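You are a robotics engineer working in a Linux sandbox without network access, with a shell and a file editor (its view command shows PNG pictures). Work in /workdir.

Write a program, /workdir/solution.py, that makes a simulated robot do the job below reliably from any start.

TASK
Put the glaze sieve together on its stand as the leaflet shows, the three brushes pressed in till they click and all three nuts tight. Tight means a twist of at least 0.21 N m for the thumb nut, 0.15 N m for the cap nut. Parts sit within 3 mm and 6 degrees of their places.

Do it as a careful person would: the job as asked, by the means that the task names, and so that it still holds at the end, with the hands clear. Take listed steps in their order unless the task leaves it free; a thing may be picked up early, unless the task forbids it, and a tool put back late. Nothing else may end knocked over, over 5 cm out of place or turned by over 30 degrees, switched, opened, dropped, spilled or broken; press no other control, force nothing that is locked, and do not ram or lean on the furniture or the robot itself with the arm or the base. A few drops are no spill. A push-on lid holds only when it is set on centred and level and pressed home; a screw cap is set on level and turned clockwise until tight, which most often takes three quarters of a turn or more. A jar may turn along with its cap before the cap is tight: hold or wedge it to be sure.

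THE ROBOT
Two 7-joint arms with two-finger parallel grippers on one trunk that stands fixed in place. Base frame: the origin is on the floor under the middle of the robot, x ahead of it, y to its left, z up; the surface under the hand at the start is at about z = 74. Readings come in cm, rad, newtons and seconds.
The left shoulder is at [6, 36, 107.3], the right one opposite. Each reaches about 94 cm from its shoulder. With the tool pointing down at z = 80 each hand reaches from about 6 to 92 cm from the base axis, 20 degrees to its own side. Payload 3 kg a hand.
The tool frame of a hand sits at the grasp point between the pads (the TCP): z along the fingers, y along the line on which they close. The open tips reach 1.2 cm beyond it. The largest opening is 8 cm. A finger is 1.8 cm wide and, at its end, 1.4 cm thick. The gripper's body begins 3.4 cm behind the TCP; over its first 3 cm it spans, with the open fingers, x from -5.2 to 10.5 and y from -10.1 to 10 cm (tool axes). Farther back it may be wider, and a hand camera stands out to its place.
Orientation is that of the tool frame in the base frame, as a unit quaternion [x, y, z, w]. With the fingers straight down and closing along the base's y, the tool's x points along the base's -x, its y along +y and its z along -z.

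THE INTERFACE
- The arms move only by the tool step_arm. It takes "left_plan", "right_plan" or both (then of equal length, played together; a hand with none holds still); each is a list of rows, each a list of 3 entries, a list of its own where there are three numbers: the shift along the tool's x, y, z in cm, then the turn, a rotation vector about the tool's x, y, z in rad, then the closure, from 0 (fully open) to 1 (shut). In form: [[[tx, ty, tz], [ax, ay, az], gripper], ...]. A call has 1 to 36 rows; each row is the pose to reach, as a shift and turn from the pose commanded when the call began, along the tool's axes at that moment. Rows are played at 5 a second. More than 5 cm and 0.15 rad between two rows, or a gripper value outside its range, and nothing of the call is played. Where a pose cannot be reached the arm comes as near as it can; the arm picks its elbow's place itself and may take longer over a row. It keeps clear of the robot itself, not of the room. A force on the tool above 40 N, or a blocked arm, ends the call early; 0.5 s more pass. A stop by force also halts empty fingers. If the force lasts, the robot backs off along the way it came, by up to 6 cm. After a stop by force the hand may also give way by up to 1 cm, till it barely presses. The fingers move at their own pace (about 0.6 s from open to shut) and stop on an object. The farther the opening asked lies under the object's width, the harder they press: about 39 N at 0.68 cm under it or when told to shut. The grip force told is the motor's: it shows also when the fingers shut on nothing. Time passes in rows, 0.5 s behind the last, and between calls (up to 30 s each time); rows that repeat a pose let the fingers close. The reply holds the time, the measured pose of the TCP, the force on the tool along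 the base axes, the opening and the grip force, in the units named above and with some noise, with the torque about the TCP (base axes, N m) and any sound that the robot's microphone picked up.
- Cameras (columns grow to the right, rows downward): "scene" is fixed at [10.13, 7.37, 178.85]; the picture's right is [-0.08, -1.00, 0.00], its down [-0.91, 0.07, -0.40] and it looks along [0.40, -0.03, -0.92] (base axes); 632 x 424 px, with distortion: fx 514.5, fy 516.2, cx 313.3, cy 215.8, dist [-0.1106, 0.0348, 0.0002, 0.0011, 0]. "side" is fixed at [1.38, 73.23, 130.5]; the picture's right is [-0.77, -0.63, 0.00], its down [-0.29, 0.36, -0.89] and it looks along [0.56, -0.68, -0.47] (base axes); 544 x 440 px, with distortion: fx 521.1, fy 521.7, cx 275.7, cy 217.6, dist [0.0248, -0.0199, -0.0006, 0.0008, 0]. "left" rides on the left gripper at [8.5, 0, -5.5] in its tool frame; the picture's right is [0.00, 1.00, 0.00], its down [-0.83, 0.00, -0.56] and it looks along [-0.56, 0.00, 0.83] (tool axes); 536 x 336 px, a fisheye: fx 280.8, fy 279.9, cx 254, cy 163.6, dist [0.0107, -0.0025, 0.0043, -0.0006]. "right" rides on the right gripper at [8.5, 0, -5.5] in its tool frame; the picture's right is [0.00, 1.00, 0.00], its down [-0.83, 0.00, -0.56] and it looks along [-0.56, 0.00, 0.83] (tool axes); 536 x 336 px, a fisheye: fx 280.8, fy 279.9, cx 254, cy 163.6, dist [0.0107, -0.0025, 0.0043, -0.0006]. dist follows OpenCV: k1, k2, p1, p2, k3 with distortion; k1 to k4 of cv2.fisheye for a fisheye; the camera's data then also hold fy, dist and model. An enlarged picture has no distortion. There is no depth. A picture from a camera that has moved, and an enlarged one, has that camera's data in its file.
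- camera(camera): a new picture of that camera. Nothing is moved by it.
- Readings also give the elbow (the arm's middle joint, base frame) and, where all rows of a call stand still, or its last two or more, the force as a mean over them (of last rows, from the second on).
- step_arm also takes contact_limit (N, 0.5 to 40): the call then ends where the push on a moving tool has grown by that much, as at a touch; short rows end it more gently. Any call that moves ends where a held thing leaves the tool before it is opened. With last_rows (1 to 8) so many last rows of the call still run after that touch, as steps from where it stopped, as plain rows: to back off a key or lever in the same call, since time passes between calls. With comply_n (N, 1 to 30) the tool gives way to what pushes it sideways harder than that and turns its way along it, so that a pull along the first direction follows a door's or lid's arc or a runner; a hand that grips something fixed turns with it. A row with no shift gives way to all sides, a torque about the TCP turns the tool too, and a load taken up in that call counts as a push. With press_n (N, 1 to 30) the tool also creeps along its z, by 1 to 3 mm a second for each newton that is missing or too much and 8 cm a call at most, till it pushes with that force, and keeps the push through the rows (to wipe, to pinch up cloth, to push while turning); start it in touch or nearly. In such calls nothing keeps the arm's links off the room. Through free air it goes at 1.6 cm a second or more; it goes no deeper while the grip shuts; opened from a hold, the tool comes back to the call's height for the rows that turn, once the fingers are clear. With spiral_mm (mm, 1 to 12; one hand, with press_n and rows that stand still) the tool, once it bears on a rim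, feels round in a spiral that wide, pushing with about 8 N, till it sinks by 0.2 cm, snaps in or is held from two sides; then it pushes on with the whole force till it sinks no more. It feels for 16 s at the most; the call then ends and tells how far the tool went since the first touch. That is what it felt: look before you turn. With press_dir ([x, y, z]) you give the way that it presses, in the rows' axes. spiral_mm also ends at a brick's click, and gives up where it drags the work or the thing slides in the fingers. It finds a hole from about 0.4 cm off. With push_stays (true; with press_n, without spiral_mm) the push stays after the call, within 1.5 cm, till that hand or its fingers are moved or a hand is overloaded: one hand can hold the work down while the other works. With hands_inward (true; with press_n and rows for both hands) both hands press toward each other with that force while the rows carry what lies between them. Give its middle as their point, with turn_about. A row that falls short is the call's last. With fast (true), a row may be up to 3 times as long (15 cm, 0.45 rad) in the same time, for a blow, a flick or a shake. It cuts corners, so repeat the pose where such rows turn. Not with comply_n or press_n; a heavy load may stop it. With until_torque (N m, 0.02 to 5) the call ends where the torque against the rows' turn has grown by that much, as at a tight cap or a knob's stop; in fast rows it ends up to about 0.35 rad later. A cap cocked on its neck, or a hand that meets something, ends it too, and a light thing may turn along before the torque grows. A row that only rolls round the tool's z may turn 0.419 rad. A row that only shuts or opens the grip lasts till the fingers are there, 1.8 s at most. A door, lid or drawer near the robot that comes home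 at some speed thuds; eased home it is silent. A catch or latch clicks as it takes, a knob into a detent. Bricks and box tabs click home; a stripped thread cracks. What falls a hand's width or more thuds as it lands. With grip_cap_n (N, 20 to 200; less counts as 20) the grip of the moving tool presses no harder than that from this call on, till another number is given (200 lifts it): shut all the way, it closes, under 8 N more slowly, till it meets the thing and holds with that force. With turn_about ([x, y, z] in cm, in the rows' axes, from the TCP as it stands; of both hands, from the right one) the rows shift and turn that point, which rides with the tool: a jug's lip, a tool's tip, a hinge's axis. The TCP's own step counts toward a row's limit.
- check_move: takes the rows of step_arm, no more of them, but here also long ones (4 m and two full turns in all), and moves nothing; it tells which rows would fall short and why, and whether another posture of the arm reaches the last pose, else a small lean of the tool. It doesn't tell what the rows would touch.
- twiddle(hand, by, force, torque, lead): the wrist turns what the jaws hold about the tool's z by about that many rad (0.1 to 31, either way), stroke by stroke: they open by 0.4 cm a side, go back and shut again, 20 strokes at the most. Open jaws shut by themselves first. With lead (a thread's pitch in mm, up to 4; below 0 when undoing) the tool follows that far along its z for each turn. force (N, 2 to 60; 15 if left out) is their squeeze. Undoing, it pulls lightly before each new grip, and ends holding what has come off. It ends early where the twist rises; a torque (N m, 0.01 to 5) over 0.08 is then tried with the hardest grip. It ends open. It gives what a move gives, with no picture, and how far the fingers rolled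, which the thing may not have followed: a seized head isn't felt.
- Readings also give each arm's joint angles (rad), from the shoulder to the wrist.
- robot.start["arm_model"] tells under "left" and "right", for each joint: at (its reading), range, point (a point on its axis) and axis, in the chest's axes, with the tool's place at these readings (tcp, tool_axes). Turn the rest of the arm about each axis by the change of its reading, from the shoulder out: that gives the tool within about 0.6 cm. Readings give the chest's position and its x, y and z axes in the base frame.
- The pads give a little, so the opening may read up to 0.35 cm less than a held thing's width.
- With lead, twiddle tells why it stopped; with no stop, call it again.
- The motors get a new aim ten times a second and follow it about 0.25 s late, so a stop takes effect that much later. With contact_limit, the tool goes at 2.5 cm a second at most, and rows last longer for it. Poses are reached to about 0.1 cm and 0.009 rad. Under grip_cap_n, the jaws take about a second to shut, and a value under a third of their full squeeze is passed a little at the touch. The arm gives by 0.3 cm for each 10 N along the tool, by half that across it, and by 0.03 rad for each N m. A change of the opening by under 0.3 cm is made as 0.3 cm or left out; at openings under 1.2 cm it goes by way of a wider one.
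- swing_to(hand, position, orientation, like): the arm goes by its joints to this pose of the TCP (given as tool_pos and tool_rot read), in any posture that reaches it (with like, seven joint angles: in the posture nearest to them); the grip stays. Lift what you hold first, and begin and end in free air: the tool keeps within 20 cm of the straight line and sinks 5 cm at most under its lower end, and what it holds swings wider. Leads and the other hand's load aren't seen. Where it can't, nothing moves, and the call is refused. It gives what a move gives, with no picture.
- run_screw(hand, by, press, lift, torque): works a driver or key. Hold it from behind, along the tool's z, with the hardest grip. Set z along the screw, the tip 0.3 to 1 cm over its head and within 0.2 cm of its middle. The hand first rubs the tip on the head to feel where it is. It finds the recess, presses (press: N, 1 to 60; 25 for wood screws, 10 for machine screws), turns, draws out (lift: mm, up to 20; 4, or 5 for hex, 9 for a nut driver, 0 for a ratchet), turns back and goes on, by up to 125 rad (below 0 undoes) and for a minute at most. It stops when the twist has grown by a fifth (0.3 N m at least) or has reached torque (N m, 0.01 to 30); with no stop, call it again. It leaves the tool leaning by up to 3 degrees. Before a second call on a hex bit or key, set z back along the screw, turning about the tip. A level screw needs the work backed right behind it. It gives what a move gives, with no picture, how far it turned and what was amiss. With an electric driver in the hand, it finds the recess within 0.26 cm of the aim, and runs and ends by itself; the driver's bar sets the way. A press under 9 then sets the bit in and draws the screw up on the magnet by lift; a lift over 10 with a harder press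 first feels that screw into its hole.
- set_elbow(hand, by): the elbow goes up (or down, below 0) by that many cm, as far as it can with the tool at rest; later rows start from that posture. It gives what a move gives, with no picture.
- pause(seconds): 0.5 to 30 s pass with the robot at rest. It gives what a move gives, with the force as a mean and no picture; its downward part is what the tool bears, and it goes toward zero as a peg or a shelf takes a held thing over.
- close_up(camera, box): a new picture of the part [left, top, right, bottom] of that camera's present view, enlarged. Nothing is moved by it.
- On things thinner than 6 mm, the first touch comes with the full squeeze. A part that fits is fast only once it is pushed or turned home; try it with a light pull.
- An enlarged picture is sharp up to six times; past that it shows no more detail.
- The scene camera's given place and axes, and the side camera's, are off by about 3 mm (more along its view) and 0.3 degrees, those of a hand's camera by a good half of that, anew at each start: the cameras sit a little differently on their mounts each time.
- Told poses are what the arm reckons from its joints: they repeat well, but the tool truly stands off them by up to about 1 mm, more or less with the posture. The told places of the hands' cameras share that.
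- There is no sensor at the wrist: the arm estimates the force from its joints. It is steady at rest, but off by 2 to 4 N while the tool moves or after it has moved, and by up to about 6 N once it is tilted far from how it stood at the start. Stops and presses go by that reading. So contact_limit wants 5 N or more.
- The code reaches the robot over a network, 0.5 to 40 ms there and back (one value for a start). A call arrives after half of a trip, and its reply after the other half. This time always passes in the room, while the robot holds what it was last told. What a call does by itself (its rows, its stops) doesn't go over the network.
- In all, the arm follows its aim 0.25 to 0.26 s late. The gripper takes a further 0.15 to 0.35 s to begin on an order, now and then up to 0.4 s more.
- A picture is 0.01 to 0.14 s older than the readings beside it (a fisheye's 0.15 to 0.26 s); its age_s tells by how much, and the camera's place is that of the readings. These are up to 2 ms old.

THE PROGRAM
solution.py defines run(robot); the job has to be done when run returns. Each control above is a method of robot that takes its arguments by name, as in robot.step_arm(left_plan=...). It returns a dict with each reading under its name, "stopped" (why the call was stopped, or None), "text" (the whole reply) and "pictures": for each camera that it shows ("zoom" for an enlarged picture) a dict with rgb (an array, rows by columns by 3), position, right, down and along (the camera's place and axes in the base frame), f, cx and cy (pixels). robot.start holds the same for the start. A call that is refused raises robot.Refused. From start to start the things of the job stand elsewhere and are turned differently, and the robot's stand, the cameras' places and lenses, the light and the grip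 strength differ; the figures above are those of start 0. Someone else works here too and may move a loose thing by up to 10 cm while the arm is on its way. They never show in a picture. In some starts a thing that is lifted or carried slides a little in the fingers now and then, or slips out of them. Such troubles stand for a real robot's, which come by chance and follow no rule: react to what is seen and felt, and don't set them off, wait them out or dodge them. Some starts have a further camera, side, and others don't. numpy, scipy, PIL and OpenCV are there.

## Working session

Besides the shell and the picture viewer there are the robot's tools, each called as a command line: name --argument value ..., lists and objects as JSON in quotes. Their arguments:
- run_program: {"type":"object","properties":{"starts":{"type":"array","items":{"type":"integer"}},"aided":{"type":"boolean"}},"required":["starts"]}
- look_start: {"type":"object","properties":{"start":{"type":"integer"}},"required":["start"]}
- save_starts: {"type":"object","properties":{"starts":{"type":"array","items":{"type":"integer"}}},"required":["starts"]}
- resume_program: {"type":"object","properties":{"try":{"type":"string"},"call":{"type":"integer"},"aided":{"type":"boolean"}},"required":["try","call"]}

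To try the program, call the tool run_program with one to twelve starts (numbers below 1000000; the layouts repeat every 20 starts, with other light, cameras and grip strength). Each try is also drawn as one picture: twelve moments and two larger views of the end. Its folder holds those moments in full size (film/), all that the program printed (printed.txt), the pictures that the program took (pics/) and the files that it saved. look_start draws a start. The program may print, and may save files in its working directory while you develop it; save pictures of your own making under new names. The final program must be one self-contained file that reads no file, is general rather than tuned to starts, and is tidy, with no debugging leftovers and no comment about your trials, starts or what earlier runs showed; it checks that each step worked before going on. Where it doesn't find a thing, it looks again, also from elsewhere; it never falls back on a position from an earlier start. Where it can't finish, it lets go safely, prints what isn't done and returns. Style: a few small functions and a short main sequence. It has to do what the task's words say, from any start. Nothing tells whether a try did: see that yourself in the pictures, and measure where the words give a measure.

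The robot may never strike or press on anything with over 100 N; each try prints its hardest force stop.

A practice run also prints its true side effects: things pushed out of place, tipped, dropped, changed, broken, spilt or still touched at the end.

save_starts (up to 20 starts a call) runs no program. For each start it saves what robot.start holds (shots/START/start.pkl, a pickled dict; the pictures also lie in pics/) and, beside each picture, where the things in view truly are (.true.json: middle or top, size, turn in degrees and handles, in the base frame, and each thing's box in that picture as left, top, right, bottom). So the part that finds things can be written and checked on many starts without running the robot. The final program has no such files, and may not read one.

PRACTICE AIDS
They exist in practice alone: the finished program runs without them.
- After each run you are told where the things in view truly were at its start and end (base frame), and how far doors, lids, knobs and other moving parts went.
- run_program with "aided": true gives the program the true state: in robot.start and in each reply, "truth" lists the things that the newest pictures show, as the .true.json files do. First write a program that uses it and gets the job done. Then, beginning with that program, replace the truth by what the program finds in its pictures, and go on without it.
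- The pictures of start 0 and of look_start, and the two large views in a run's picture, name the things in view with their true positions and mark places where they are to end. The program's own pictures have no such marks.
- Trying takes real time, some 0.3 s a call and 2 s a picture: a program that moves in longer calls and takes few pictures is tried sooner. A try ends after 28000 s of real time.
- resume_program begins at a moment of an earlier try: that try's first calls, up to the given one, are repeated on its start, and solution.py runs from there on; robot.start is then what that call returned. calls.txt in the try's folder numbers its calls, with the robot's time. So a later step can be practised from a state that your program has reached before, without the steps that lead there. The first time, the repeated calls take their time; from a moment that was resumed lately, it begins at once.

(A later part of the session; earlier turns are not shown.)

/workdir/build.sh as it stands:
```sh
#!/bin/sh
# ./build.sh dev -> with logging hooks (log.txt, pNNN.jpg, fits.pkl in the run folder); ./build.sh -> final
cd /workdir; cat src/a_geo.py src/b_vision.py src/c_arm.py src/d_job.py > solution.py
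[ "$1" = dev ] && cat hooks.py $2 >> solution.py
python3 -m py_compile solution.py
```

```bash
cd /workdir && sed -n 300,600p src/d_job.py
```

```text
    arm = plan.arm
    arm.open(3)
    bench.bring(arm, raised(plan.pick, 2))
    if look_at(bench, arm, part) < 1:
        arm.open(0)
        arm.lower(2.2, 6)
        arm.follow(arm.line(arm.frame, raised(plan.place, (arm.frame - plan.place)[2, 3]), 0.7),
                   press_n=7, press_dir=(-arm.frame[2, :3]).tolist())
        part.frame = pose((arm.frame - plan.pick)[:3, 3] * (1, 1, 0)) @ part.frame
        arm.move(raised(arm.frame, 4), step=1)
        arm.open(4)
        look_at(bench, arm, part)


def fetch(bench, name, seat):
    """Ends with such a part in a hand, in a grip that serves to set it in."""
    for _ in range(10):
        parts = sorted((part for part in bench.loose if part.kind.name == name), key=lambda part: gap(part.frame, seat))
        if plan := next(filter(None, (plan_to_seat(bench, part, seat) for part in parts)), None):
            if pick_up(bench, plan):
                return plan
        elif plan := next(filter(None, (plan_to_open_spot(bench, part, seat) for part in parts)), None):
            if pick_up(bench, plan):
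                stand_down(bench, plan.arm, plan.place)
        elif name == "bridge":
            slide_out(bench, parts[0], seat)
        else:
            break
    raise Trouble(f"no hand can get at the {name}")


def bring_forward(bench):
    """Stands in the open those small parts that no hand could get at once the sieve has grown."""
    for part in [part for part in bench.loose if part.kind.shape.radius < 5] * 2:
        earlier = PARTS[:PARTS.index(part.kind.name)]
        gone = [other for other in bench.loose if other.kind.name in earlier]
        sky = bench.sky(part, *gone, more=[(OUTLINES[name], bench.stand) for name in OUTLINES if name in earlier])
        if gone and part in bench.loose and not any(plan.cost < 5.5 for plan in ways_to_take(bench, sky, part)):
            if (plan := plan_to_open_spot(bench, part)) and pick_up(bench, plan):
                stand_down(bench, plan.arm, plan.place)


# ---------------------------------------------------------------- setting parts in

@dataclass(eq=False)
class Seat:
    """Where a part goes: on which thing, and where on it as seen from above."""
    shape: Shape
    base: np.ndarray
    offset: np.ndarray
    play: float

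    def target(self, kind):
        frame = self.base @ self.offset
        return pose((frame[0, 3], frame[1, 3], TABLE + kind.seat), yaw_of(frame))


def aim(bench, arm, seat):
    """Sees the held part and its seat in one picture. Gives the hand's pose with the part home."""
    kind, part = arm.load, arm.frame @ arm.held
    entry = raised(seat.target(kind), kind.rise)[:3, 3]
    picture = arm.view((entry + moved(part, kind.shape.middle)) / 2, kind.shape.radius + (6 if kind.shape is BRUSH else 2.5))
    others = [thing for thing in bench.things() if thing[0] is not seat.shape] + [arm.body]
    upright = pose(arm.frame[:3, 3], yaw_of(arm.frame))
    seen, share = fit(picture, kind.shape, part, (0.12, 0.06, 0.25, 1, 3, 1.5), [*others, (seat.shape, seat.base)], upright)
    if share < 0.45:
        raise Trouble(f"the {kind.name} has shifted in the fingers")
    arm.held = inv(arm.frame) @ seen
    with suppress(Trouble):
        base, share = fit(picture, seat.shape, seat.base, (0.1, 0.1, 0, 0, 0, seat.play), [*others, (kind.shape, seen)])
        if share > 0.4:
            seat.base = base
    return nearest_spin(kind, seat.target(kind), seen) @ inv(arm.held)


def set_in(bench, plan, seat):
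    arm, kind, goal = plan.arm, plan.arm.load, plan.place
    bench.bring(arm, raised(goal, kind.rise + 1.6))
    for _ in range(3):
        goal = aim(bench, arm, seat)
        arm.creep(raised(goal, kind.rise + 0.7))
        goal = aim(bench, arm, seat)
        arm.settle(raised(goal, kind.rise + 0.35))
        arm.lower(kind.rise + 0.6, 10)
        if arm.frame[2, 3] - goal[2, 3] > 0.2:
            arm.follow([arm.frame] * 10, press_n=9, spiral_mm=3, press_dir=(-arm.frame[2, :3]).tolist())
        if arm.frame[2, 3] - goal[2, 3] < (0.95 if kind.shape is BRUSH else 0.2):
            return
        arm.move(raised(goal, kind.rise + 1.6), step=0.5)
    raise Trouble(f"the {kind.name} does not go in")


def check_seated(bench, arm, part, seat):
    target = nearest_spin(part.kind, seat.target(part.kind), part.frame)
    picture = arm.view(part.middle, part.kind.shape.radius + 1.5)
    seen, share = fit(picture, part.kind.shape, target, (0.15, 0.15, 0.2, 2, 2, 2), [*bench.things(), arm.body])
    if share < 0.4 or gap(seen, target) > 0.4 or tilt_of(seen) > 8:
        raise Trouble(f"the {part.kind.name} does not sit in its place")
    part.frame = target


def mount(bench, name, on=None, at=(0, 0), yaw=0, finish=None):
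    """Sets a part onto the stand or onto a part that is there; `finish` is done before the hand lets go."""
    for tries_left in range(5, -1, -1):
        base = bench.part(on) if on else None
        seat = Seat(base.kind.shape if on else STAND, base.frame if on else bench.stand, pose((*at, 0), yaw),
                    4 if on == "rotor" else 0.3)
        try:
            bring_forward(bench)
            plan = fetch(bench, name, seat.target(KINDS[name]))
            plan.arm.heard = ""
            set_in(bench, plan, seat)
            if finish:
                finish(bench, plan.arm, seat)
            if base:
                base.frame = seat.base
            part = let_go(plan.arm, plan.grip.opening)
            check_seated(bench, plan.arm, part, seat)
            bench.mounted.append(part)
            return plan.arm, part
        except Trouble as trouble:
            if not tries_left:
                raise
            print(f"{trouble}; looking again")
            free_hands(bench)
            bench.survey(name)


def free_hands(bench):
    """Stands whatever is held on the table and takes both hands away."""
    for arm in bench.arms:
        if arm.load:
            spot = bench.free_spot(None)
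            stand_down(bench, arm, pose(spot - (arm.frame @ arm.held)[:3, 3]) @ arm.frame)
        elif arm.closure == 1:
            arm.open(min(arm.width + 1.5, 8))
    bench.park()


# ---------------------------------------------------------------- the steps

def fit_brush(bench, ring):
    """Sets a brush into a ring of the rotor and presses on it with the shut fingers till it clicks."""
    arm, brush = mount(bench, "brush", on="rotor", at=ring)
    arm.open(0)
    above = raised(arm.frame, brush.top + 0.5 - moved(arm.frame, gripper(0).surface())[:, 2].min())
    for force in (24, 32, 36, 36, None):
        arm.move(above, step=0.5)
        if "snap" in arm.heard or "click" in arm.heard:
            return
        if force:
            arm.lower(2.5, force)
    raise Trouble("the brush does not click")


def read_rotor(bench, arm):
    """Measures how the rotor is turned, which its rings and its square tell together."""
    rotor = bench.part("rotor")
    bench.bring(arm, bench.stand @ pose((0, 0, 22), 0, 180))
    picture = arm.view(rotor.middle, 7)
    others = [*bench.things(rotor), arm.body]
    fits = [fit(picture, ROTOR, rotor.frame @ pose(yaw=yaw), (0.1, 0.1, 0, 0, 0, 5), others) for yaw in range(0, 360, 15)]
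    rotor.frame = max(fits, key=itemgetter(1))[0]


def blocking_poses(bench, direction):
    """The way of a level hand whose open fingers go round the knob of a crank that points in this direction."""
    return [pose(bench.stand[:3, 3] + out * heading(direction) + (0, 0, up), direction + 180, 80)
            for out, up in ((19, 32), (19, 19.2), (11, 19.2), (5.8, 19.2))]


def turn_to_helper(bench, arm, seat):
    """Turns the crank that was just set on to where a hand can hold it."""
    now, axis = yaw_of(arm.frame @ arm.held), pose(seat.base[:3, 3])
    options = [(abs(turn), turn, helper) for helper in bench.arms for side in (58, 122)
               for turn in [wrap(yaw_of(bench.stand) + helper.sign * side - now)]]
    for _, turn, helper in sorted(options, key=first):
        turns = [axis @ pose(yaw=angle) @ inv(axis) for angle in np.linspace(0, turn, int(abs(turn) / 5) + 2)]
        twist = arm.twist(arm.frame[:3, 3], yaw_of(arm.frame)) + turn
        if abs(twist) < 158 and helper.reaches(*blocking_poses(bench, now + turn)):
            arm.move(*(step @ raised(arm.frame, 0.15) for step in turns))
            seat.base = turns[-1] @ seat.base
            return
    raise Trouble("no hand can hold the crank")


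def close_on(bench, arm, nut):
    """Puts an upright, open hand round a nut that sits on its thread."""
    def hand():
        place = nut.frame[:3, 3]
        return pose(place + (0, 0, 1.5), bearing(place - arm.shoulder) - 45 * arm.sign, 180)
    if gap(arm.frame, hand()) > 1:
        arm.open(4.2)
        bench.bring(arm, raised(hand(), 2.5))
        find_nut(bench, arm, nut)
        arm.settle(raised(hand(), 2.5))
    arm.settle(hand())


def find_nut(bench, arm, nut):
    seen, share = fit(arm.view(nut.middle, 3.5), nut.kind.shape, nut.frame, (0.1, 0.1, 0.25, 0, 0, 0), [arm.body])
    if share < 0.4:
        raise Trouble(f"the {nut.kind.name} is not on its thread")
    nut.frame = seen


def tighten(bench, arm, nut, pitch, torque, height):
    for _ in range(8):
        close_on(bench, arm, nut)
        reply = arm.call("twiddle", hand=arm.side, by=15, force=15, torque=torque, lead=pitch)
        find_nut(bench, arm, nut)
        if "torque asked" in (reply["stopped"] or "") and nut.frame[2, 3] < TABLE + height + 0.25:
            return
    raise Trouble(f"the {nut.kind.name} does not get tight")


def fit_thumb_nut(bench, side):
    arm, nut = mount(bench, "thumb nut", at=(0, side * POST))
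    tighten(bench, bench.arms[side < 0], nut, pitch=1.25, torque=0.32, height=14.2)


def fit_crank(bench):
    arm = min(bench.arms, key=lambda arm: gap(arm.frame, bench.stand))
    read_rotor(bench, arm)
    mount(bench, "crank", on="rotor", yaw=-90, finish=turn_to_helper)


def fit_cap_nut(bench):
    """One hand turns the cap nut while the other keeps the crank from turning along."""
    _, nut = mount(bench, "cap nut", on="rotor")
    crank = bench.part("crank")
    direction = yaw_of(crank.frame)
    helper = bench.arms[int(wrap(direction - yaw_of(bench.stand)) < 0)]
    arm, way = bench.other(helper), blocking_poses(bench, direction)
    close_on(bench, arm, nut)
    helper.open(3.4)
    helper.move(*way[:3], step=2.5)
    try:
        helper.creep(way[3])
        helper.open(2.4)
        tighten(bench, arm, nut, pitch=1.0, torque=0.25, height=16.85)
    finally:
        helper.open(3.4)
        helper.move(way[2], step=1)
        helper.move(way[1], way[0], helper.home)
    arm.call("twiddle", hand=arm.side, by=np.radians((direction - yaw_of(bench.stand) + 90) % 360), force=15)


STEPS = [
    ("screen", lambda bench: mount(bench, "screen")),
    ("rotor", lambda bench: mount(bench, "rotor", on="screen", yaw=yaw_of(bench.stand) + 60 - yaw_of(bench.part("screen").frame))),
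    *((f"brush {n}", lambda bench, ring=ring: fit_brush(bench, ring)) for n, ring in enumerate(RINGS, 1)),
    ("hopper", lambda bench: mount(bench, "hopper", on="screen")),
    ("bridge", lambda bench: mount(bench, "bridge", yaw=90)),
    ("bush", lambda bench: mount(bench, "bush", on="bridge")),
    ("left thumb nut", lambda bench: fit_thumb_nut(bench, 1)),
    ("right thumb nut", lambda bench: fit_thumb_nut(bench, -1)),
    ("crank", fit_crank),
    ("cap nut", fit_cap_nut)]


def run(robot):
    bench, to_do = Bench(robot), list(STEPS)
    try:
        get_ready(bench)
        while to_do:
            to_do[0][1](bench)
            to_do.pop(0)
        print("The sieve is together.")
    except (Trouble, robot.Refused) as trouble:
        print(f"Stopped: {trouble}. Not done: {', '.join(name for name, _ in to_do)}.")
    with suppress(Trouble, robot.Refused):
        free_hands(bench)
```

```bash
cd /workdir && cat hooks.py; cat bench3.py; cat lg; cat ed.py; cat lib.py; cat vf.py; cat top.py
```

```text
# ======== development hooks (not part of the final program)
import time as _t, pickle as _p, os as _os, traceback as _tb
np.set_printoptions(precision=2,suppress=True,linewidth=200)
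_log=open('log.txt','w'); _T0=_t.time(); _N=[0]; _G={'depth':0}
def L(*a): print('%4d %4d'%(_t.time()-_T0,_G.get('sim',0)),*a,file=_log,flush=True)
def _f(F): return '%s y%.1f t%.1f'%(F[:3,3],wrap(yaw_of(F)),tilt_of(F))
_NAMES={id(v):k for k,v in list(globals().items()) if isinstance(v,Shape)}
_TN={'mesh screen':'SCREEN','brush rotor':'ROTOR','sieve hopper':'HOPPER','sieve bridge':'BRIDGE','brass bush':'BUSH','sieve crank':'CRANK','sieve brush':'BRUSH','thumb nut':'NUT','cap nut':'CAP'}
_fit=fit
def fit(picture,shape,frame,spread,others=(),pivot=None):
    G,s=_fit(picture,shape,frame,spread,others,pivot); n=_NAMES.get(id(shape),'pads'); who=_tb.extract_stack()[-2].name
    if not hasattr(picture,'n'):
        _N[0]+=1; picture.n=_N[0]; cv2.imwrite('p%03d.jpg'%picture.n,np.uint8(picture.rgb)[...,::-1],[1,93])
    with open('fits.pkl','ab') as f: _p.dump(dict(n=picture.n,data={k:v for k,v in picture.data.items() if k!='rgb'},eye=picture.eye,axes=picture.axes,shape=n,frame=frame,spread=spread,pivot=pivot,out=G,share=s,who=who,truth=_G.get('truth'),
        others=[(_NAMES.get(id(a)) or float(2*a.solids[3].hull.points[:,1].min()),b) for a,b in others]),f)
    if who not in('recognise','read_rotor','<listcomp>','<genexpr>'):
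        m=moved(G,shape.middle); tr=[t for t in _G.get('truth') or [] if _TN.get(t['name'])==n]; tr=min(tr,key=lambda t:norm(t['centre']-m)) if tr else None
        L('   fit',who,'p%03d'%picture.n,n,'%.2f'%s,_f(G),'d',G[:3,3]-frame[:3,3],'ERR %s y%d t%d'%(m-tr['centre'],tr['yaw'],tr['tilt']) if tr else '')
    return G,s
def _wrap(name,show):
    f=globals()[name]
    def g(*a,**k):
        try: r=f(*a,**k)
        except Trouble as e: L(name,'TROUBLE',e); raise
        L(name,show(r,*a)); return r
    globals()[name]=g
_wrap('recognise',lambda r,p,kind,c,reach,*a:'p%03d %s r%d %.2f %s'%(getattr(p,'n',0),kind.name,reach,r[0],_f(r[1]) if r[1] is not None else c))
_wrap('in_reach',lambda r,b,pl:'%s %d %s'%(_tb.extract_stack()[-3].name,len(pl),r and '%s %.1f %s %s %s'%(r.part.kind.name,r.cost,r.arm.side,r.arm.coordinates(r.pick).round(),r.arm.coordinates(r.place).round())))
for _n in ('set_in','check_seated','look_at','pick_up','stand_down','fit_brush','slide_out','turn_to_helper','tighten','get_ready','free_hands'): _wrap(_n,lambda r,*a:'ok %.2f'%r if isinstance(r,float) else 'ok')
_wrap('aim',lambda r,b,arm,*a:'goal %s held %s'%(arm.coordinates(r),arm.held[:3,3]))
_wrap('read_rotor',lambda r,b,*a:_f(b.part('rotor').frame))
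_mount=mount
def mount(bench,name,*a,**k):
    L('=== MOUNT',name,'call',_G['calls']); _G['bench']=bench; return _mount(bench,name,*a,**k)
class _Robot:
    def __init__(s,r): s.r=r; s.start=r.start; s.Refused=r.Refused; _G['calls']=0
    def __getattr__(s,name):
        def f(**k):
            _G['calls']+=1
            try: r=getattr(s.r,name)(**k)
            except s.r.Refused as e: L('REFUSED',name,e); raise
            _G['sim']=r.get('time_s',_G.get('sim',0))
            if name in('camera','close_up'): _G['truth']=r.get('truth')
            h=k.get('hand') or ('left' if 'left_plan' in k else 'right')
            if name=='step_arm':
                with open('joints.pkl','ab') as jf: _p.dump((h,r[h+'_tool_pos'],r[h+'_tool_rot'],r[h+'_joint angles'],r[h+'_elbow']),jf)
            extra=[l[:110] for l in r['text'].split('\n') if not l.startswith(('left_','right_','chest','time_s','stops so far','left joints','right joints','hardest press'))]
            if name=='check_move':
                if 'short' in r['text']: L('  check',r['text'][:150])
            elif name in('step_arm','twiddle','pause') and (extra or k.get('press_n') or k.get('contact_limit',12)!=12):
                L(' ',name,_G['calls'],h,{a:b for a,b in k.items() if a in('contact_limit','press_n','by')},r[h+'_tool_pos'],'F',r[h+'_ft_force'],'w',r[h+'_width'],extra)
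            return r
        return f
_run=run
def run(robot):
    _run(_Robot(robot)); print('real %d s'%(_t.time()-_T0))
from bench1 import *
for f in ('a_geo','b_vision','c_arm','d_job'): exec(open(f'/workdir/src/{f}.py').read())
def mkarm(side):
    a=Arm.__new__(Arm); a.side=side; a.sign=1 if side=='left' else -1; a.shoulder=np.array([6,36*a.sign,107.3]); a.home=pose((35,55*a.sign,110),0,180); a.load=None
    a.readings={side+'_tool_pos':a.home[:3,3],side+'_tool_rot':[0,1,0,0],side+'_width':4}; a.reaches=lambda *g:True; return a
def mkbench(k):
    T,S=layout(k); b=Bench.__new__(Bench); b.arms=[mkarm('left'),mkarm('right')]; b.stand=S; b.mounted=[]; b.loose=[Part(KINDS[KN[t['name']]],tpose(t)) for t in T]
    try: b.leaflet=pickle.load(open(f'data/leaf{k}.pkl','rb'))
    except FileNotFoundError:
        sc,_=scene_set(k+20); b.leaflet=scan(Picture(sc),LEAFLET,[pose(yaw=y) for y in range(-32,32,2)],S[:3,3]+(22,0,0),18)[0][1]; pickle.dump(b.leaflet,open(f'data/leaf{k}.pkl','wb'))
    b.spots=[on_table((p.middle+q.middle)/2) for p,q in combinations(b.loose,2)]; return b
LOG=[]
def pick_up(b,plan):
    LOG.append('%s%d'%(plan.arm.side[0],round(plan.arm.coordinates(plan.pick)[5]))+('(%d)'%plan.cost)*int(plan.cost>7)); b.loose.remove(plan.part); b.plan=plan; return True
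def stand_down(b,arm,place):
    p=b.plan.part; p.frame=place@inv(b.plan.pick)@p.frame; b.loose.append(p); LOG.append('>'+p.kind.name[:2]+'>')
_so=slide_out
class Done(Exception): pass
def slide_out(b,part,seat):
    global in_reach
    o=in_reach
    def f(b,pl):
        if pl: p=pl[0]; part.frame=p.place@inv(p.grip.hand); LOG.append('slide%d,%s(%d)>'%(gap(p.pick,p.place),p.arm.side[0],p.cost)); raise Done
    in_reach=f
    try: _so(b,part,seat)
    except Done: pass
    finally: in_reach=o
if __name__=='__main__':
  for k in range(int(sys.argv[1]),20,2):
    b=mkbench(k); out=[]
    for name,at,yaw in [('screen',(0,0),0),('rotor',(0,0),60)]+[('brush',3.3*heading(a)[:2],0) for a in (60,180,300)]+[('hopper',(0,0),0),('bridge',(0,0),90),('bush',(0,0),0),('thumb nut',(0,9.7),0),('thumb nut',(0,-9.7),0),('crank',(0,0),(-30,90,210)[k%3]),('cap nut',(0,0),0)]:
        seat=b.stand@pose((*at,KINDS[name].seat),yaw); s=name[:2]+':'
        try:
            LOG.clear(); bring_forward(b); s=''.join(LOG).upper()+s; LOG.clear(); part=fetch(b,name,seat).part; b.loose.append(part); s+=''.join(LOG)
        except Trouble as e: s+='FAIL'; part=min((p for p in b.loose if p.kind.name==name),key=lambda p:gap(p.frame,b.stand)); s+=str(part.middle[:2].round())
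        b.loose.remove(part); part.frame=seat; b.mounted.append(part); out.append(s)
    print(k,*out,flush=True)
#!/bin/sh
# lg RUN START [pattern-from] [n]: brief log
f=runs/$1_start$2/log.txt
awk -v p="$3" 'p==""||$0~p{on=1} on' $f | grep -v ' r3 ' | sed "s/the force on the tool changed by as much as was asked.*/CONTACT/; s/stopped in //; s/contact_limit/cl/; s/array//g; s/  */ /g; s/ hand would fall short//" | cut -c1-${W:-170} | head -${4:-60}
import sys
def rep(path, old, new, n=1):
    s=open(path).read()
    if s.count(old)!=n: print('!!! MATCHES',s.count(old),'for',old[:70]); return
    open(path,'w').write(s.replace(old,new))
A,B,C,D,H='src/a_geo.py','src/b_vision.py','src/c_arm.py','src/d_job.py','hooks.py'
import pickle,glob,time,sys
from show import sheet
from dev import load
for f in ('a_geo','b_vision'): exec(open(f'/workdir/src/{f}.py').read())
np.set_printoptions(precision=2,suppress=True,linewidth=160)
K=[0,1,3,4,5,6,8,9,13,15,18]
def data(k): return pickle.load(open(f'/workdir/data/{k}.pkl','rb'))
SH={'mesh screen':SCREEN,'brush rotor':ROTOR,'sieve hopper':HOPPER,'sieve bridge':BRIDGE,'brass bush':BUSH,'sieve crank':CRANK,'sieve brush':BRUSH,'thumb nut':NUT,'cap nut':CAP}
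def tpose(t):
    F=pose(t['centre'][:2]+[t['foot_top_z'][0]],t['yaw'])
    if t['name']=='brush rotor': F=F@pose((0,-.82,0),90)
    if t['name']=='sieve crank': F=F@pose((-2.55,0,0))
    return F
def H(pr):
    F=np.eye(4); F[:3,3],F[:3,:3]=pr; return F
def draw(pic,things,others=(),s=2,crop=False):
    im=cv2.resize(np.uint8(pic.rgb),None,fx=s,fy=s,interpolation=cv2.INTER_CUBIC); U=[]
    for sh,F in things:
        p,_=sh.edges(.1*sh.radius**.5,moved(inv(F),pic.eye)); p=moved(F,p); p=p[pic.frames(p)]; p=p[pic.unhidden(p,list(things)+list(others))]
        for u in (pic.project(p)+.5)*s-.5: cv2.circle(im,tuple(np.rint(u*8).astype(int)),9,(0,255,0),-1,cv2.LINE_AA,3); U.append(u)
    if crop and U:
        U=np.array(U); c=(U.min(0)+U.max(0))/2; r=np.ptp(U,axis=0).max()*.6; im=cv2.getRectSubPix(im,(int(2*r),int(2*r)),tuple(c))
    return im
def calib(k):
    D=data(k); C={}
    for h in ('left','right'):
        e=D[h][1]; F=H(e['pose']); p=Picture(e['zoom']); G,s=fit(p,pads(e['w']),F,(.2,.2,.2,.15,.15,.15),pivot=pose(p.eye)); C[h]=inv(G)@F
    return C
def handpose(d):
    r,dn,al=(np.array(d[k]) for k in ('right','down','along')); a=np.arctan2(.562,.827)
    x=-np.cos(a)*dn-np.sin(a)*al; z=-np.sin(a)*dn+np.cos(a)*al; R=np.c_[x,r,z]; return H((d['position']-R@[8.5,0,-5.5],R))
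def loadall(p):
    out=[]
    with open(p,'rb') as f:
        while True:
            try: out.append(pickle.load(f))
            except EOFError: return out
def runfits(run,k): return [dict(e,dir=f'/workdir/runs/{run}_start{k}') for e in loadall(f'/workdir/runs/{run}_start{k}/fits.pkl')]
def picof(e):
    p=Picture(dict(e['data'],rgb=cv2.imread(e['dir']+'/p%03d.jpg'%e['n'])[...,::-1])); p.eye,p.axes=e['eye'],e['axes']; return p
def othersof(e): return [(globals()[a] if isinstance(a,str) else gripper(round(a,1)),b) for a,b in e['others']]
# vf.py RUN START n n n ... : overlay best fit of each picture -> v/a.png  (n+'r' = raw)
from lib import *
E=runfits(sys.argv[1],sys.argv[2]); ims=[]; lab=[]
for a in sys.argv[3:]:
    es=[e for e in E if e['n']==int(a.rstrip('r'))]; best={}
    for e in es:
        if e['shape'] not in best or e['share']>best[e['shape']]['share']: best[e['shape']]=e
    ims.append(draw(picof(es[0]),[] if a[-1]=='r' else [(globals()[e['shape']],e['out']) for e in best.values() if e['shape']!='pads'],s=1)); lab.append(a+' '+' '.join('%s %.2f'%(e['shape'],e['share']) for e in best.values()))
n=len(ims); sheet(ims,min(n,4),'v/a.png',min(560,1280//min(n,4)),lab)
from bench3 import *
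ims=[]
for k in map(int,sys.argv[1:]):
    b=mkbench(k); im=np.full((420,560,3),255,np.uint8)
    px=lambda p:np.c_[280-p[:,1]*5,(104-p[:,0])*5].astype(int)
    for x in range(30,101,10): cv2.line(im,(0,(104-x)*5),(560,(104-x)*5),(225,225,225)); cv2.putText(im,str(x),(0,(104-x)*5),0,.35,(0,0,0))
    for y in range(-50,51,10): cv2.line(im,(280-y*5,0),(280-y*5,420),(225,225,225) if y else (150,150,150))
    for sh,F in b.things():
        c={'green':(0,130,130),'yellow':(200,170,0),'orange':(255,120,0),'blue':(0,0,255),'white':(150,150,150),'black':(0,0,0),'red':(255,0,0),None:(190,190,160)}[sh.colour]
        for u in px(moved(F,sh.surface())): cv2.circle(im,tuple(map(int,u)),1,c,-1)
    ims.append(im)
sheet(ims,3,'v/a.png',460,sys.argv[1:])
```

```bash
cd /workdir && ./build.sh dev && OMP_NUM_THREADS=1 python3 top.py 16 14 4
```

```text
(no output)
```

run_program --starts '[2]' --aided true

```text
start 2: the program ran to its end; ended at 1389 s after 623 calls; force stops 0; side effects: none; picture: runs/025_start2/film.png
truly, at the start (base frame, cm): mesh screen middle [39.9, 26.7, 75.8], turned -170.0 degrees; brush rotor middle [43.0, -15.5, 78.9], turned -30.0 degrees; sieve hopper middle [60.2, 35.0, 77.0], turned -56.0 degrees; sieve bridge middle [70.0, -24.0, 74.6], turned -88.0 degrees; brass bush middle [58.6, -13.0, 75.1], turned -155.0 degrees; sieve crank middle [51.3, -35.2, 76.3], turned 98.0 degrees; sieve brush middle [81.4, -28.4, 75.7], turned -111.0 degrees; sieve brush middle [75.6, -15.1, 75.7], turned 36.0 degrees; sieve brush middle [79.8, -22.2, 75.7], turned -157.0 degrees; thumb nut middle [72.9, 1.0, 74.7], turned -166.0 degrees; thumb nut middle [62.9, -20.4, 74.7], turned -136.0 degrees; cap nut middle [45.3, 5.1, 74.9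], turned 92.0 degrees; catch bowl middle [57.5, 2.6, 76.3], turned 2.0 degrees; leaflet middle [89.9, 4.3, 87.3], turned -86.0 degrees
truly, at the end (base frame, cm): mesh screen middle [57.5, 2.5, 82.2], turned -170.0 degrees; brush rotor middle [58.3, 2.4, 87.1], turned -97.0 degrees; sieve hopper middle [57.5, 2.6, 84.0], turned -50.0 degrees; sieve bridge middle [57.5, 2.5, 87.6], turned -88.0 degrees; brass bush middle [57.5, 2.5, 88.1], turned -132.0 degrees; sieve crank middle [57.4, 0.0, 91.9], turned -92.0 degrees; sieve brush middle [55.5, -0.1, 82.6], turned -30.0 degrees; sieve brush middle [60.8, 2.1, 82.6], turned -151.0 degrees; sieve brush middle [56.2, 5.6, 82.6], turned 93.0 degrees; thumb nut middle [57.2, 12.3, 89.0], turned 33.0 degrees; thumb nut middle [57.9, -7.1, 89.0], turned -143.0 degrees; cap nut middle [57.5, 2.5, 91.7], turned -29.0 degrees
the hopper slipped out of the fingers; looking again
The sieve is together.
real 1396 s
```

View /workdir/runs/025_start2/film.png

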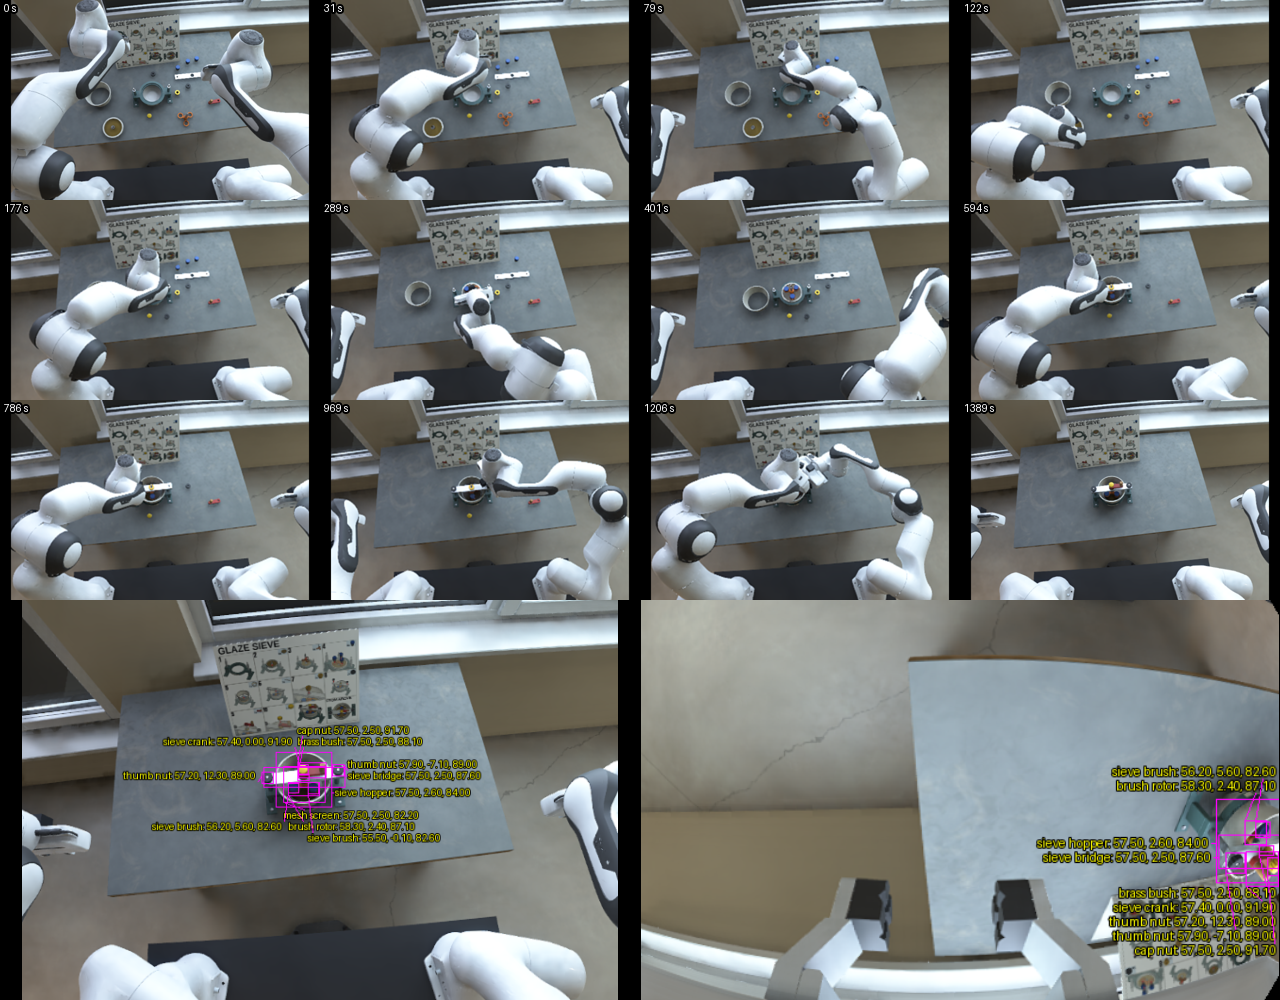

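```bash
cd /workdir && ./lg 025 2 "" 400 | grep -v "fit aim\|^.* aim goal\|recognise" | cut -c1-190 | head -150
```

```text
 13 9 fit find_fixture p001 STAND 0.68 [57.72 2.17 74. ] y1.8 t0.0 d [-0.08 -0.23 0. ] 
 14 9 fit find_fixture p002 STAND 0.69 [57.72 2.18 74. ] y1.6 t0.0 d [-0.28 -0.22 0. ] 
 14 9 fit find_fixture p003 STAND 0.27 [57.97 0.6 74. ] y3.7 t0.0 d [-0.23 -0. 0. ] 
 19 9 fit find_fixture p004 LEAFLET 0.72 [80.82 3.23 74. ] y3.7 t0.0 d [-0. -0.25 0. ] 
 20 9 fit find_fixture p005 LEAFLET 0.58 [80.18 13.42 74. ] y3.7 t0.0 d [-0.44 -0.26 0. ] 
 20 9 fit find_fixture p006 LEAFLET 0.63 [81.55 -7.36 74. ] y3.8 t0.0 d [-0.27 0.16 0. ] 
 22 21 fit calibrate p007 pads 0.68 [ 34.86 54.76 110.13] y0.0 t179.9 d [-0.14 -0.22 0.14] 
 24 23 fit calibrate p008 pads 0.68 [ 35. -55.11 110. ] y-0.1 t180.0 d [-0.05 -0.14 -0.03] 
 29 32 fit measure_stand p009 STAND 0.75 [57.49 2.48 74. ] y2.1 t0.0 d [-0.23 0.3 0. ] 
 79 40 get_ready ok
 79 40 === MOUNT screen call 62
 82 40 in_reach plan_to_open_spot 138 thumb nut 4.1 right [ 73. 1. 75. 140. 0. 0.] [44. -5. 75. 40. -0. 0.]
 90 77 look_at ok 0.20
 92 81 pick_up ok
 102 92 step_arm 79 right {'cl': 7} [44.06, -5.22, 75.41] F [0.1, -1.8, 0.9] w 2.9 []
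 106 97 look_at ok 0.05
 106 97 stand_down ok
 112 107 in_reach plan_to_seat 150 screen 0.8 left [ 40. 27. 77. -60. 0. 0.] [ 57. 2. 84. -58. 0. 0.]
 119 118 look_at ok 0.14
 123 126 pick_up ok
 144 148 step_arm 118 left {'cl': 10} [57.51, 2.58, 83.57] F [-0.2, 0.2, 3.0] w 1.12 []
 145 149 set_in ok
 148 153 fit check_seated p048 SCREEN 0.82 [57.42 2.61 80.4 ] y2.1 t0.3 d [-0.09 0.01 0. ] ERR [-0.07 0.01 0. ] y-168 t0
 148 153 check_seated ok
 148 153 === MOUNT rotor call 123
 153 153 in_reach plan_to_seat 150 rotor 0.3 left [ 42. -16. 81. -91. 0. 0.] [ 58. 3. 89. -88. 0. 0.]
 159 164 look_at ok 0.16
 162 170 pick_up ok
 182 188 step_arm 148 left {'cl': 10} [57.43, 2.57, 89.66] F [-0.5, 0.3, 3.5] w 1.33 []
 184 189 set_in ok
 187 193 fit check_seated p052 ROTOR 0.77 [57.4 2.63 82.16] y62.4 t0.2 d [-0.02 0. -0.04] ERR [ 0. -0.01 -0.1 ] y-28 t0
 187 193 check_seated ok
 187 193 === MOUNT brush call 153
 195 203 in_reach plan_to_seat 48 brush 5.0 right [ 75. -15. 77. 190. 0. 10.] [59. 6. 84. 72. 0. 10.]
 203 217 look_at ok 0.30
 207 224 pick_up ok
 227 245 step_arm 186 right {'cl': 10} [58.99, 5.51, 84.44] F [-0.9, -1.0, 3.5] w 2.65 []
 228 246 set_in ok
 232 250 fit check_seated p056 BRUSH 0.93 [58.97 5.53 80.96] y-117.6 t0.4 d [ 0.02 -0.05 0.01] ERR [ 0.06 0.03 -0.17] y-81 t0
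 232 250 check_seated ok
 237 256 step_arm 194 right {'cl': 24} [59.05, 5.49, 85.56] F [-0.6, 0.0, 0.5] w 0.0 ['heard: snap', 'row 14 (right hand): CONTACT
 239 257 fit_brush ok
 239 257 === MOUNT brush call 195
 242 257 in_reach plan_to_seat 137 brush 4.2 right [ 80. -22. 78. 50. 0. -35.] [ 54. 3. 85. 12. 0. -35.]
 249 270 look_at ok 0.42
 252 276 pick_up ok
 273 296 step_arm 219 right {'cl': 10} [54.23, 2.47, 84.66] F [1.5, -1.9, 5.5] w 2.67 []
 275 297 set_in ok
 279 301 fit check_seated p060 BRUSH 0.89 [54.12 2.46 81.08] y-37.8 t0.3 d [-0.03 0.03 0.13] ERR [ 0.02 0.04 -0.04] y163 t0
 279 301 check_seated ok
 283 307 step_arm 227 right {'cl': 24} [54.17, 2.49, 85.75] F [-0.3, -2.1, 0.9] w 0.0 ['heard: snap', 'row 12 (right hand): CONTACT
 284 308 fit_brush ok
 284 308 === MOUNT brush call 228
 288 308 in_reach plan_to_seat 87 brush 5.4 right [ 81. -29. 77. 150. 0. 10.] [ 59. -0. 84. -57. 0. 10.]
 295 323 look_at ok 0.41
 298 327 pick_up ok
 320 350 step_arm 252 right {'cl': 10} [59.39, -0.11, 84.53] F [-0.1, -0.9, 1.8] w 2.66 ['row 17 (right hand): CONTACT
 320 350 set_in ok
 323 354 fit check_seated p064 BRUSH 0.91 [59.35 -0.16 81.01] y152.9 t0.7 d [ 0.07 -0.02 0.06] ERR [ 0.05 0.07 -0.12] y42 t0
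 323 354 check_seated ok
 328 359 step_arm 259 right {'cl': 24} [59.46, -0.22, 85.53] F [0.6, -2.3, 0.8] w 0.0 ['heard: snap', 'row 13 (right hand): CONTACT
 330 360 fit_brush ok
 330 360 === MOUNT hopper call 260
 337 371 in_reach plan_to_seat 150 hopper 5.2 left [ 54. 31. 80. -60. 0. 55.] [ 51. 6. 87. -118. 0. 55.]
 343 382 look_at ok 0.33
 346 388 pick_up ok
 349 391 step_arm 278 left {} [52.67, 22.53, 91.34] F [0.5, 0.5, -1.0] w 0.0 ['row 7 (left hand): the held thing left the tool; the commanded pose is now the measured one
 349 391 set_in TROUBLE the hopper slipped out of the fingers
 353 401 free_hands ok
 384 401 in_reach plan_to_seat 150 hopper 5.4 left [ 50. 28. 80. -120. 0. 55.] [ 51. 6. 87. -118. 0. 55.]
 391 428 look_at ok 0.17
 394 433 pick_up ok
 416 452 step_arm 332 left {'cl': 10} [50.62, 5.93, 86.94] F [-2.2, -0.4, -0.1] w 0.41 []
 417 453 set_in ok
 420 457 fit check_seated p093 HOPPER 0.81 [57.46 2.71 80.95] y4.3 t0.6 d [-0.02 -0.05 -0.05] ERR [ 0.06 0.04 -0.05] y-50 t0
 420 457 check_seated ok
 420 457 === MOUNT bridge call 337
 427 467 in_reach plan_to_seat 2 bridge 4.3 right [ 70. -26. 76. 92. 0. -24.] [ 58. 1. 89. 92. 0. -24.]
 434 479 look_at ok 0.38
 439 487 pick_up ok
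 459 505 step_arm 366 right {'cl': 10} [57.62, 1.02, 88.67] F [-0.3, -0.3, 2.3] w 3.37 []
 460 506 set_in ok
 462 510 fit check_seated p097 BRIDGE 0.85 [57.55 2.62 86.96] y92.4 t0.1 d [ 0.05 0. -0.04] ERR [ 0.05 0.12 -0.04] y-87 t0
 462 510 check_seated ok
 462 510 === MOUNT bush call 371
 465 510 in_reach plan_to_seat 42 bush 3.5 right [ 58. -13. 77. 70. 0. -20.] [ 57. 3. 90. 82. 0. -20.]
 472 524 look_at ok 0.16
 476 530 pick_up ok
 503 549 step_arm 394 right {'cl': 10} [57.41, 2.41, 89.77] F [0.6, 3.0, -0.5] w 2.84 []
 504 550 step_arm 395 right {'cl': 10} [57.46, 2.42, 89.77] F [-0.7, 2.9, 3.1] w 2.84 []
 506 551 set_in ok
 509 554 fit check_seated p101 BUSH 0.92 [57.43 2.6 86.98] y12.0 t0.3 d [-0.06 0.07 -0.02] ERR [-0.06 0.11 -0.02] y-142 t0
 509 554 check_seated ok
 509 554 === MOUNT thumb nut call 400
 515 564 in_reach plan_to_seat 150 thumb nut 1.2 left [44. -5. 75. 0. 0. 0.] [ 57. 12. 90. -48. 0. 0.]
 523 577 look_at ok 0.02
 525 582 pick_up ok
 542 599 step_arm 429 left {'cl': 10} [57.05, 12.38, 90.45] F [-0.5, 0.5, 0.0] w 2.9 ['row 9 (left hand): CONTACT
 542 599 set_in ok
 544 602 fit check_seated p105 NUT 0.78 [57.13 12.22 88.9 ] y-47.8 t1.1 d [ 0.02 -0.07 -0.1 ] ERR [-0.06 -0.09 -0.05] y48 t0
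 544 602 check_seated ok
 548 609 fit find_nut p106 NUT 0.77 [57.2 12.21 88.83] y-47.8 t0.0 d [ 0.09 -0.08 -0.17] ERR [ 0. -0.09 -0.12] y48 t0
 589 669 twiddle 448 left {'by': 15} [57.14, 12.28, 90.06] F [-0.4, -0.6, -0.4] w 4.55 ['fingers rolled: 14.992', 'strokes: 6']
 590 670 fit find_nut p107 NUT 0.70 [57.08 12.31 88.56] y-47.8 t0.0 d [-0.12 0.1 -0.27] ERR [-0.12 0.01 -0.09] y-92 t0
 631 730 twiddle 452 left {'by': 15} [57.14, 12.28, 89.82] F [0.1, -0.9, 0.6] w 4.51 ['fingers rolled: 14.992', 'strokes: 6']
 633 731 fit find_nut p108 NUT 0.67 [57.03 12.34 88.25] y-47.8 t0.0 d [-0.05 0.03 -0.31] ERR [-0.17 0.04 -0.1 ] y129 t0
 692 786 twiddle 456 left {'by': 15} [57.18, 12.29, 89.67] F [-0.9, 0.9, 1.4] w 4.49 ['fingers rolled: 7.679', 'strokes: 6', 'stopped: the twist at the wrist rose to the 
 694 787 fit find_nut p109 NUT 0.73 [57.17 12.21 88.13] y-47.8 t0.0 d [ 0.14 -0.12 -0.12] ERR [-0.03 -0.09 -0.12] y33 t0
 694 787 tighten ok
 694 787 === MOUNT thumb nut call 458
 698 795 in_reach plan_to_seat 150 thumb nut 1.6 right [ 63. -21. 75. 60. 0. 0.] [58. -7. 90. 72. 0. 0.]
 704 806 look_at ok 0.12
 707 811 pick_up ok
 722 824 step_arm 482 right {'cl': 10} [57.85, -7.23, 90.41] F [0.5, 1.9, 1.3] w 2.86 []
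 723 825 set_in ok
 726 829 fit check_seated p113 NUT 0.72 [57.9 -7.13 88.95] y12.5 t1.5 d [ 0.04 -0.02 -0.05] ERR [ 0.01 -0.01 -0. ] y-124 t0
 726 829 check_seated ok
 730 834 fit find_nut p114 NUT 0.71 [57.93 -6.94 88.78] y12.5 t0.0 d [ 0.07 0.17 -0.22] ERR [ 0.03 0.16 -0.17] y-124 t0
 781 900 twiddle 497 right {'by': 15} [57.88, -7.05, 90.05] F [-0.3, -1.1, -1.3] w 4.47 ['fingers rolled: 14.992', 'strokes: 7']
 783 901 fit find_nut p115 NUT 0.69 [57.82 -6.93 88.5 ] y12.5 t0.0 d [-0.11 0.01 -0.28] ERR [-0.08 0.17 -0.15] y100 t0
 829 969 twiddle 502 right {'by': 15} [57.92, -7.09, 89.71] F [-0.3, -2.0, -1.9] w 4.54 ['fingers rolled: 14.992', 'strokes: 7']
 830 970 fit find_nut p116 NUT 0.73 [57.8 -6.99 88.25] y12.5 t0.0 d [-0.02 -0.07 -0.25] ERR [-0.1 0.11 -0.1 ] y-42 t0
 891 1022 twiddle 506 right {'by': 15} [57.88, -7.08, 89.57] F [-0.6, -1.1, -1.8] w 4.56 ['fingers rolled: 8.011', 'strokes: 6', 'stopped: the twist at the wrist rose to 
 893 1023 fit find_nut p117 NUT 0.73 [57.98 -7.09 88.14] y12.5 t0.0 d [ 0.18 -0.09 -0.12] ERR [ 0.08 0.01 -0.11] y-143 t0
 893 1023 tighten ok
 899 1027 read_rotor [57.41 2.62 82.2 ] y63.9 t0.0
 899 1027 === MOUNT crank call 513
 901 1027 in_reach plan_to_seat 4 crank 2.4 right [ 51. -37. 75. 98. 0. -0.] [ 58. 2. 91. -26. 0. 0.]
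 908 1041 look_at ok 0.28
 912 1048 pick_up ok
 930 1066 step_arm 536 right {'cl': 10} [58.0, 2.35, 91.0] F [-1.3, -1.3, 2.1] w 2.13 []
 932 1067 set_in ok
 936 1069 turn_to_helper ok
 940 1073 fit check_seated p122 CRANK 0.71 [57.48 2.63 89.66] y-50.6 t5.2 d [ 0.05 -0. -0.04] ERR [ 0.01 -0.01 0.02] y-50 t6
 940 1073 check_seated ok
 940 1073 === MOUNT cap nut call 543
 941 1073 in_reach plan_to_seat 144 cap nut 3.9 right [ 45. 5. 76. 20. 0. -35.] [ 57. 3. 93. 84. 0. -35.]
 948 1087 look_at ok 0.05
 953 1095 pick_up ok
 971 1108 step_arm 569 right {'cl': 10} [57.46, 2.5, 93.26] F [0.0, -1.4, 2.8] w 2.45 []
 973 1108 set_in ok
 976 1112 fit check_seated p126 CAP 0.75 [57.5 2.59 91.33] y64.5 t0.6 d [-0.01 -0.06 -0.07] ERR [ 0.01 0.11 -0.12] y157 t0
 976 1112 check_seated ok
 986 1131 fit find_nut p127 CAP 0.71 [57.53 2.56 91.35] y64.5 t0.0 d [ 0.02 -0.09 -0.05] ERR [ 0.04 0.06 -0.1 ] y157 t0
1085 1206 twiddle 596 left {'by': 15} [57.4, 2.59, 92.61] F [0.1, -1.5, 1.1] w 3.93 ['fingers rolled: 14.992', 'strokes: 6']
1087 1207 fit find_nut p128 CAP 0.71 [57.5 2.47 91.1 ] y64.5 t0.0 d [-0.03 -0.08 -0.25] ERR [ 0.01 -0.02 -0.15] y15 t0
1179 1268 twiddle 603 left {'by': 15} [57.53, 2.6, 92.39] F [-0.8, 0.3, 1.0] w 4.03 ['fingers rolled: 14.992', 'strokes: 6']
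1181 1269 fit find_nut p129 CAP 0.70 [57.64 2.58 90.86] y64.5 t0.0 d [ 0.13 0.1 -0.24] ERR [ 0.04 -0.02 -0.19] y-120 t0
1329 1335 twiddle 608 left {'by': 15} [57.68, 2.5, 92.26] F [-1.6, -1.1, 0.0] w 3.98 ['fingers rolled: 10.489', 'strokes: 7']
1331 1336 fit find_nut p130 CAP 0.65 [57.46 2.53 90.68] y64.5 t0.0 d [-0.18 -0.05 -0.19] ERR [-0.04 0.04 -0.17] y5 t0
```

```bash
cd /workdir && tail -8 runs/025_start2/log.txt | cut -c1-330; echo; grep -n "left the tool" runs/*/log.txt | cut -c1-420; cat runs/025_start2/printed.txt; ls runs/025_start2 | grep -v "^p[0-9]"; sed -n 270,282p runs/025_start2/calls.txt | cut -c1-260
```

```text
1329 1335   twiddle 608 left {'by': 15} [57.68, 2.5, 92.26] F [-1.6, -1.1, 0.0] w 3.98 ['fingers rolled: 10.489', 'strokes: 7']
1331 1336    fit find_nut p130 CAP 0.65 [57.46  2.53 90.68] y64.5 t0.0 d [-0.18 -0.05 -0.19] ERR [-0.04  0.04 -0.17] y5 t0
1331 1337   step_arm 611 left {'contact_limit': 12} [57.67, 2.5, 92.26] F [-1.7, -1.1, 0.0] w 4.28 ['left hand out of reach, approached as far as the arm can: row 1 (row 1: joint 7 at its end (1 is at the should']
1366 1362   twiddle 614 left {'by': 15} [57.56, 2.48, 92.24] F [-1.9, -0.3, 0.4] w 3.92 ['fingers rolled: 0.506', 'strokes: 2', 'stopped: the twist at the wrist rose to the torque asked for']
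1369 1363    fit find_nut p131 CAP 0.73 [57.53  2.48 90.72] y64.5 t0.0 d [ 0.07 -0.05  0.04] ERR [ 0.03 -0.01 -0.13] y4 t0
1369 1363 tighten ok
1393 1381   twiddle 621 left {'by': np.float64(0.5545454948473593)} [57.59, 2.49, 92.21] F [-0.8, -0.6, 0.1] w 3.93 ['fingers rolled: 0.559', 'strokes: 1']
1396 1389 free_hands ok

runs/022_start11/log.txt:45: 121   80   step_arm 70 left {} [52.0, 20.22, 86.13] F [-0.3, -0.2, 0.0] w 0.0 ['stopped in row 7 (left hand): the held thing left the tool; the commanded pose is now the measured one']
runs/025_start2/log.txt:139: 349  391   step_arm 278 left {} [52.67, 22.53, 91.34] F [0.5, 0.5, -1.0] w 0.0 ['stopped in row 7 (left hand): the held thing left the tool; the commanded pose is now the measured one']
the hopper slipped out of the fingers; looking again
The sieve is together.
real 1396 s
calls.txt
film
film.png
fits.pkl
joints.pkl
log.txt
pics
printed.txt
solution.py
270 382.1 s close_up
271 383.4 s step_arm
272 384.9 s step_arm
273 385.6 s step_arm
274 386.4 s step_arm
275 387.1 s step_arm
276 388.8 s step_arm
277 390.0 s step_arm
278 391.8 s step_arm
279 393.3 s step_arm
280 394.9 s step_arm
281 395.6 s step_arm
282 401.2 s step_arm
```

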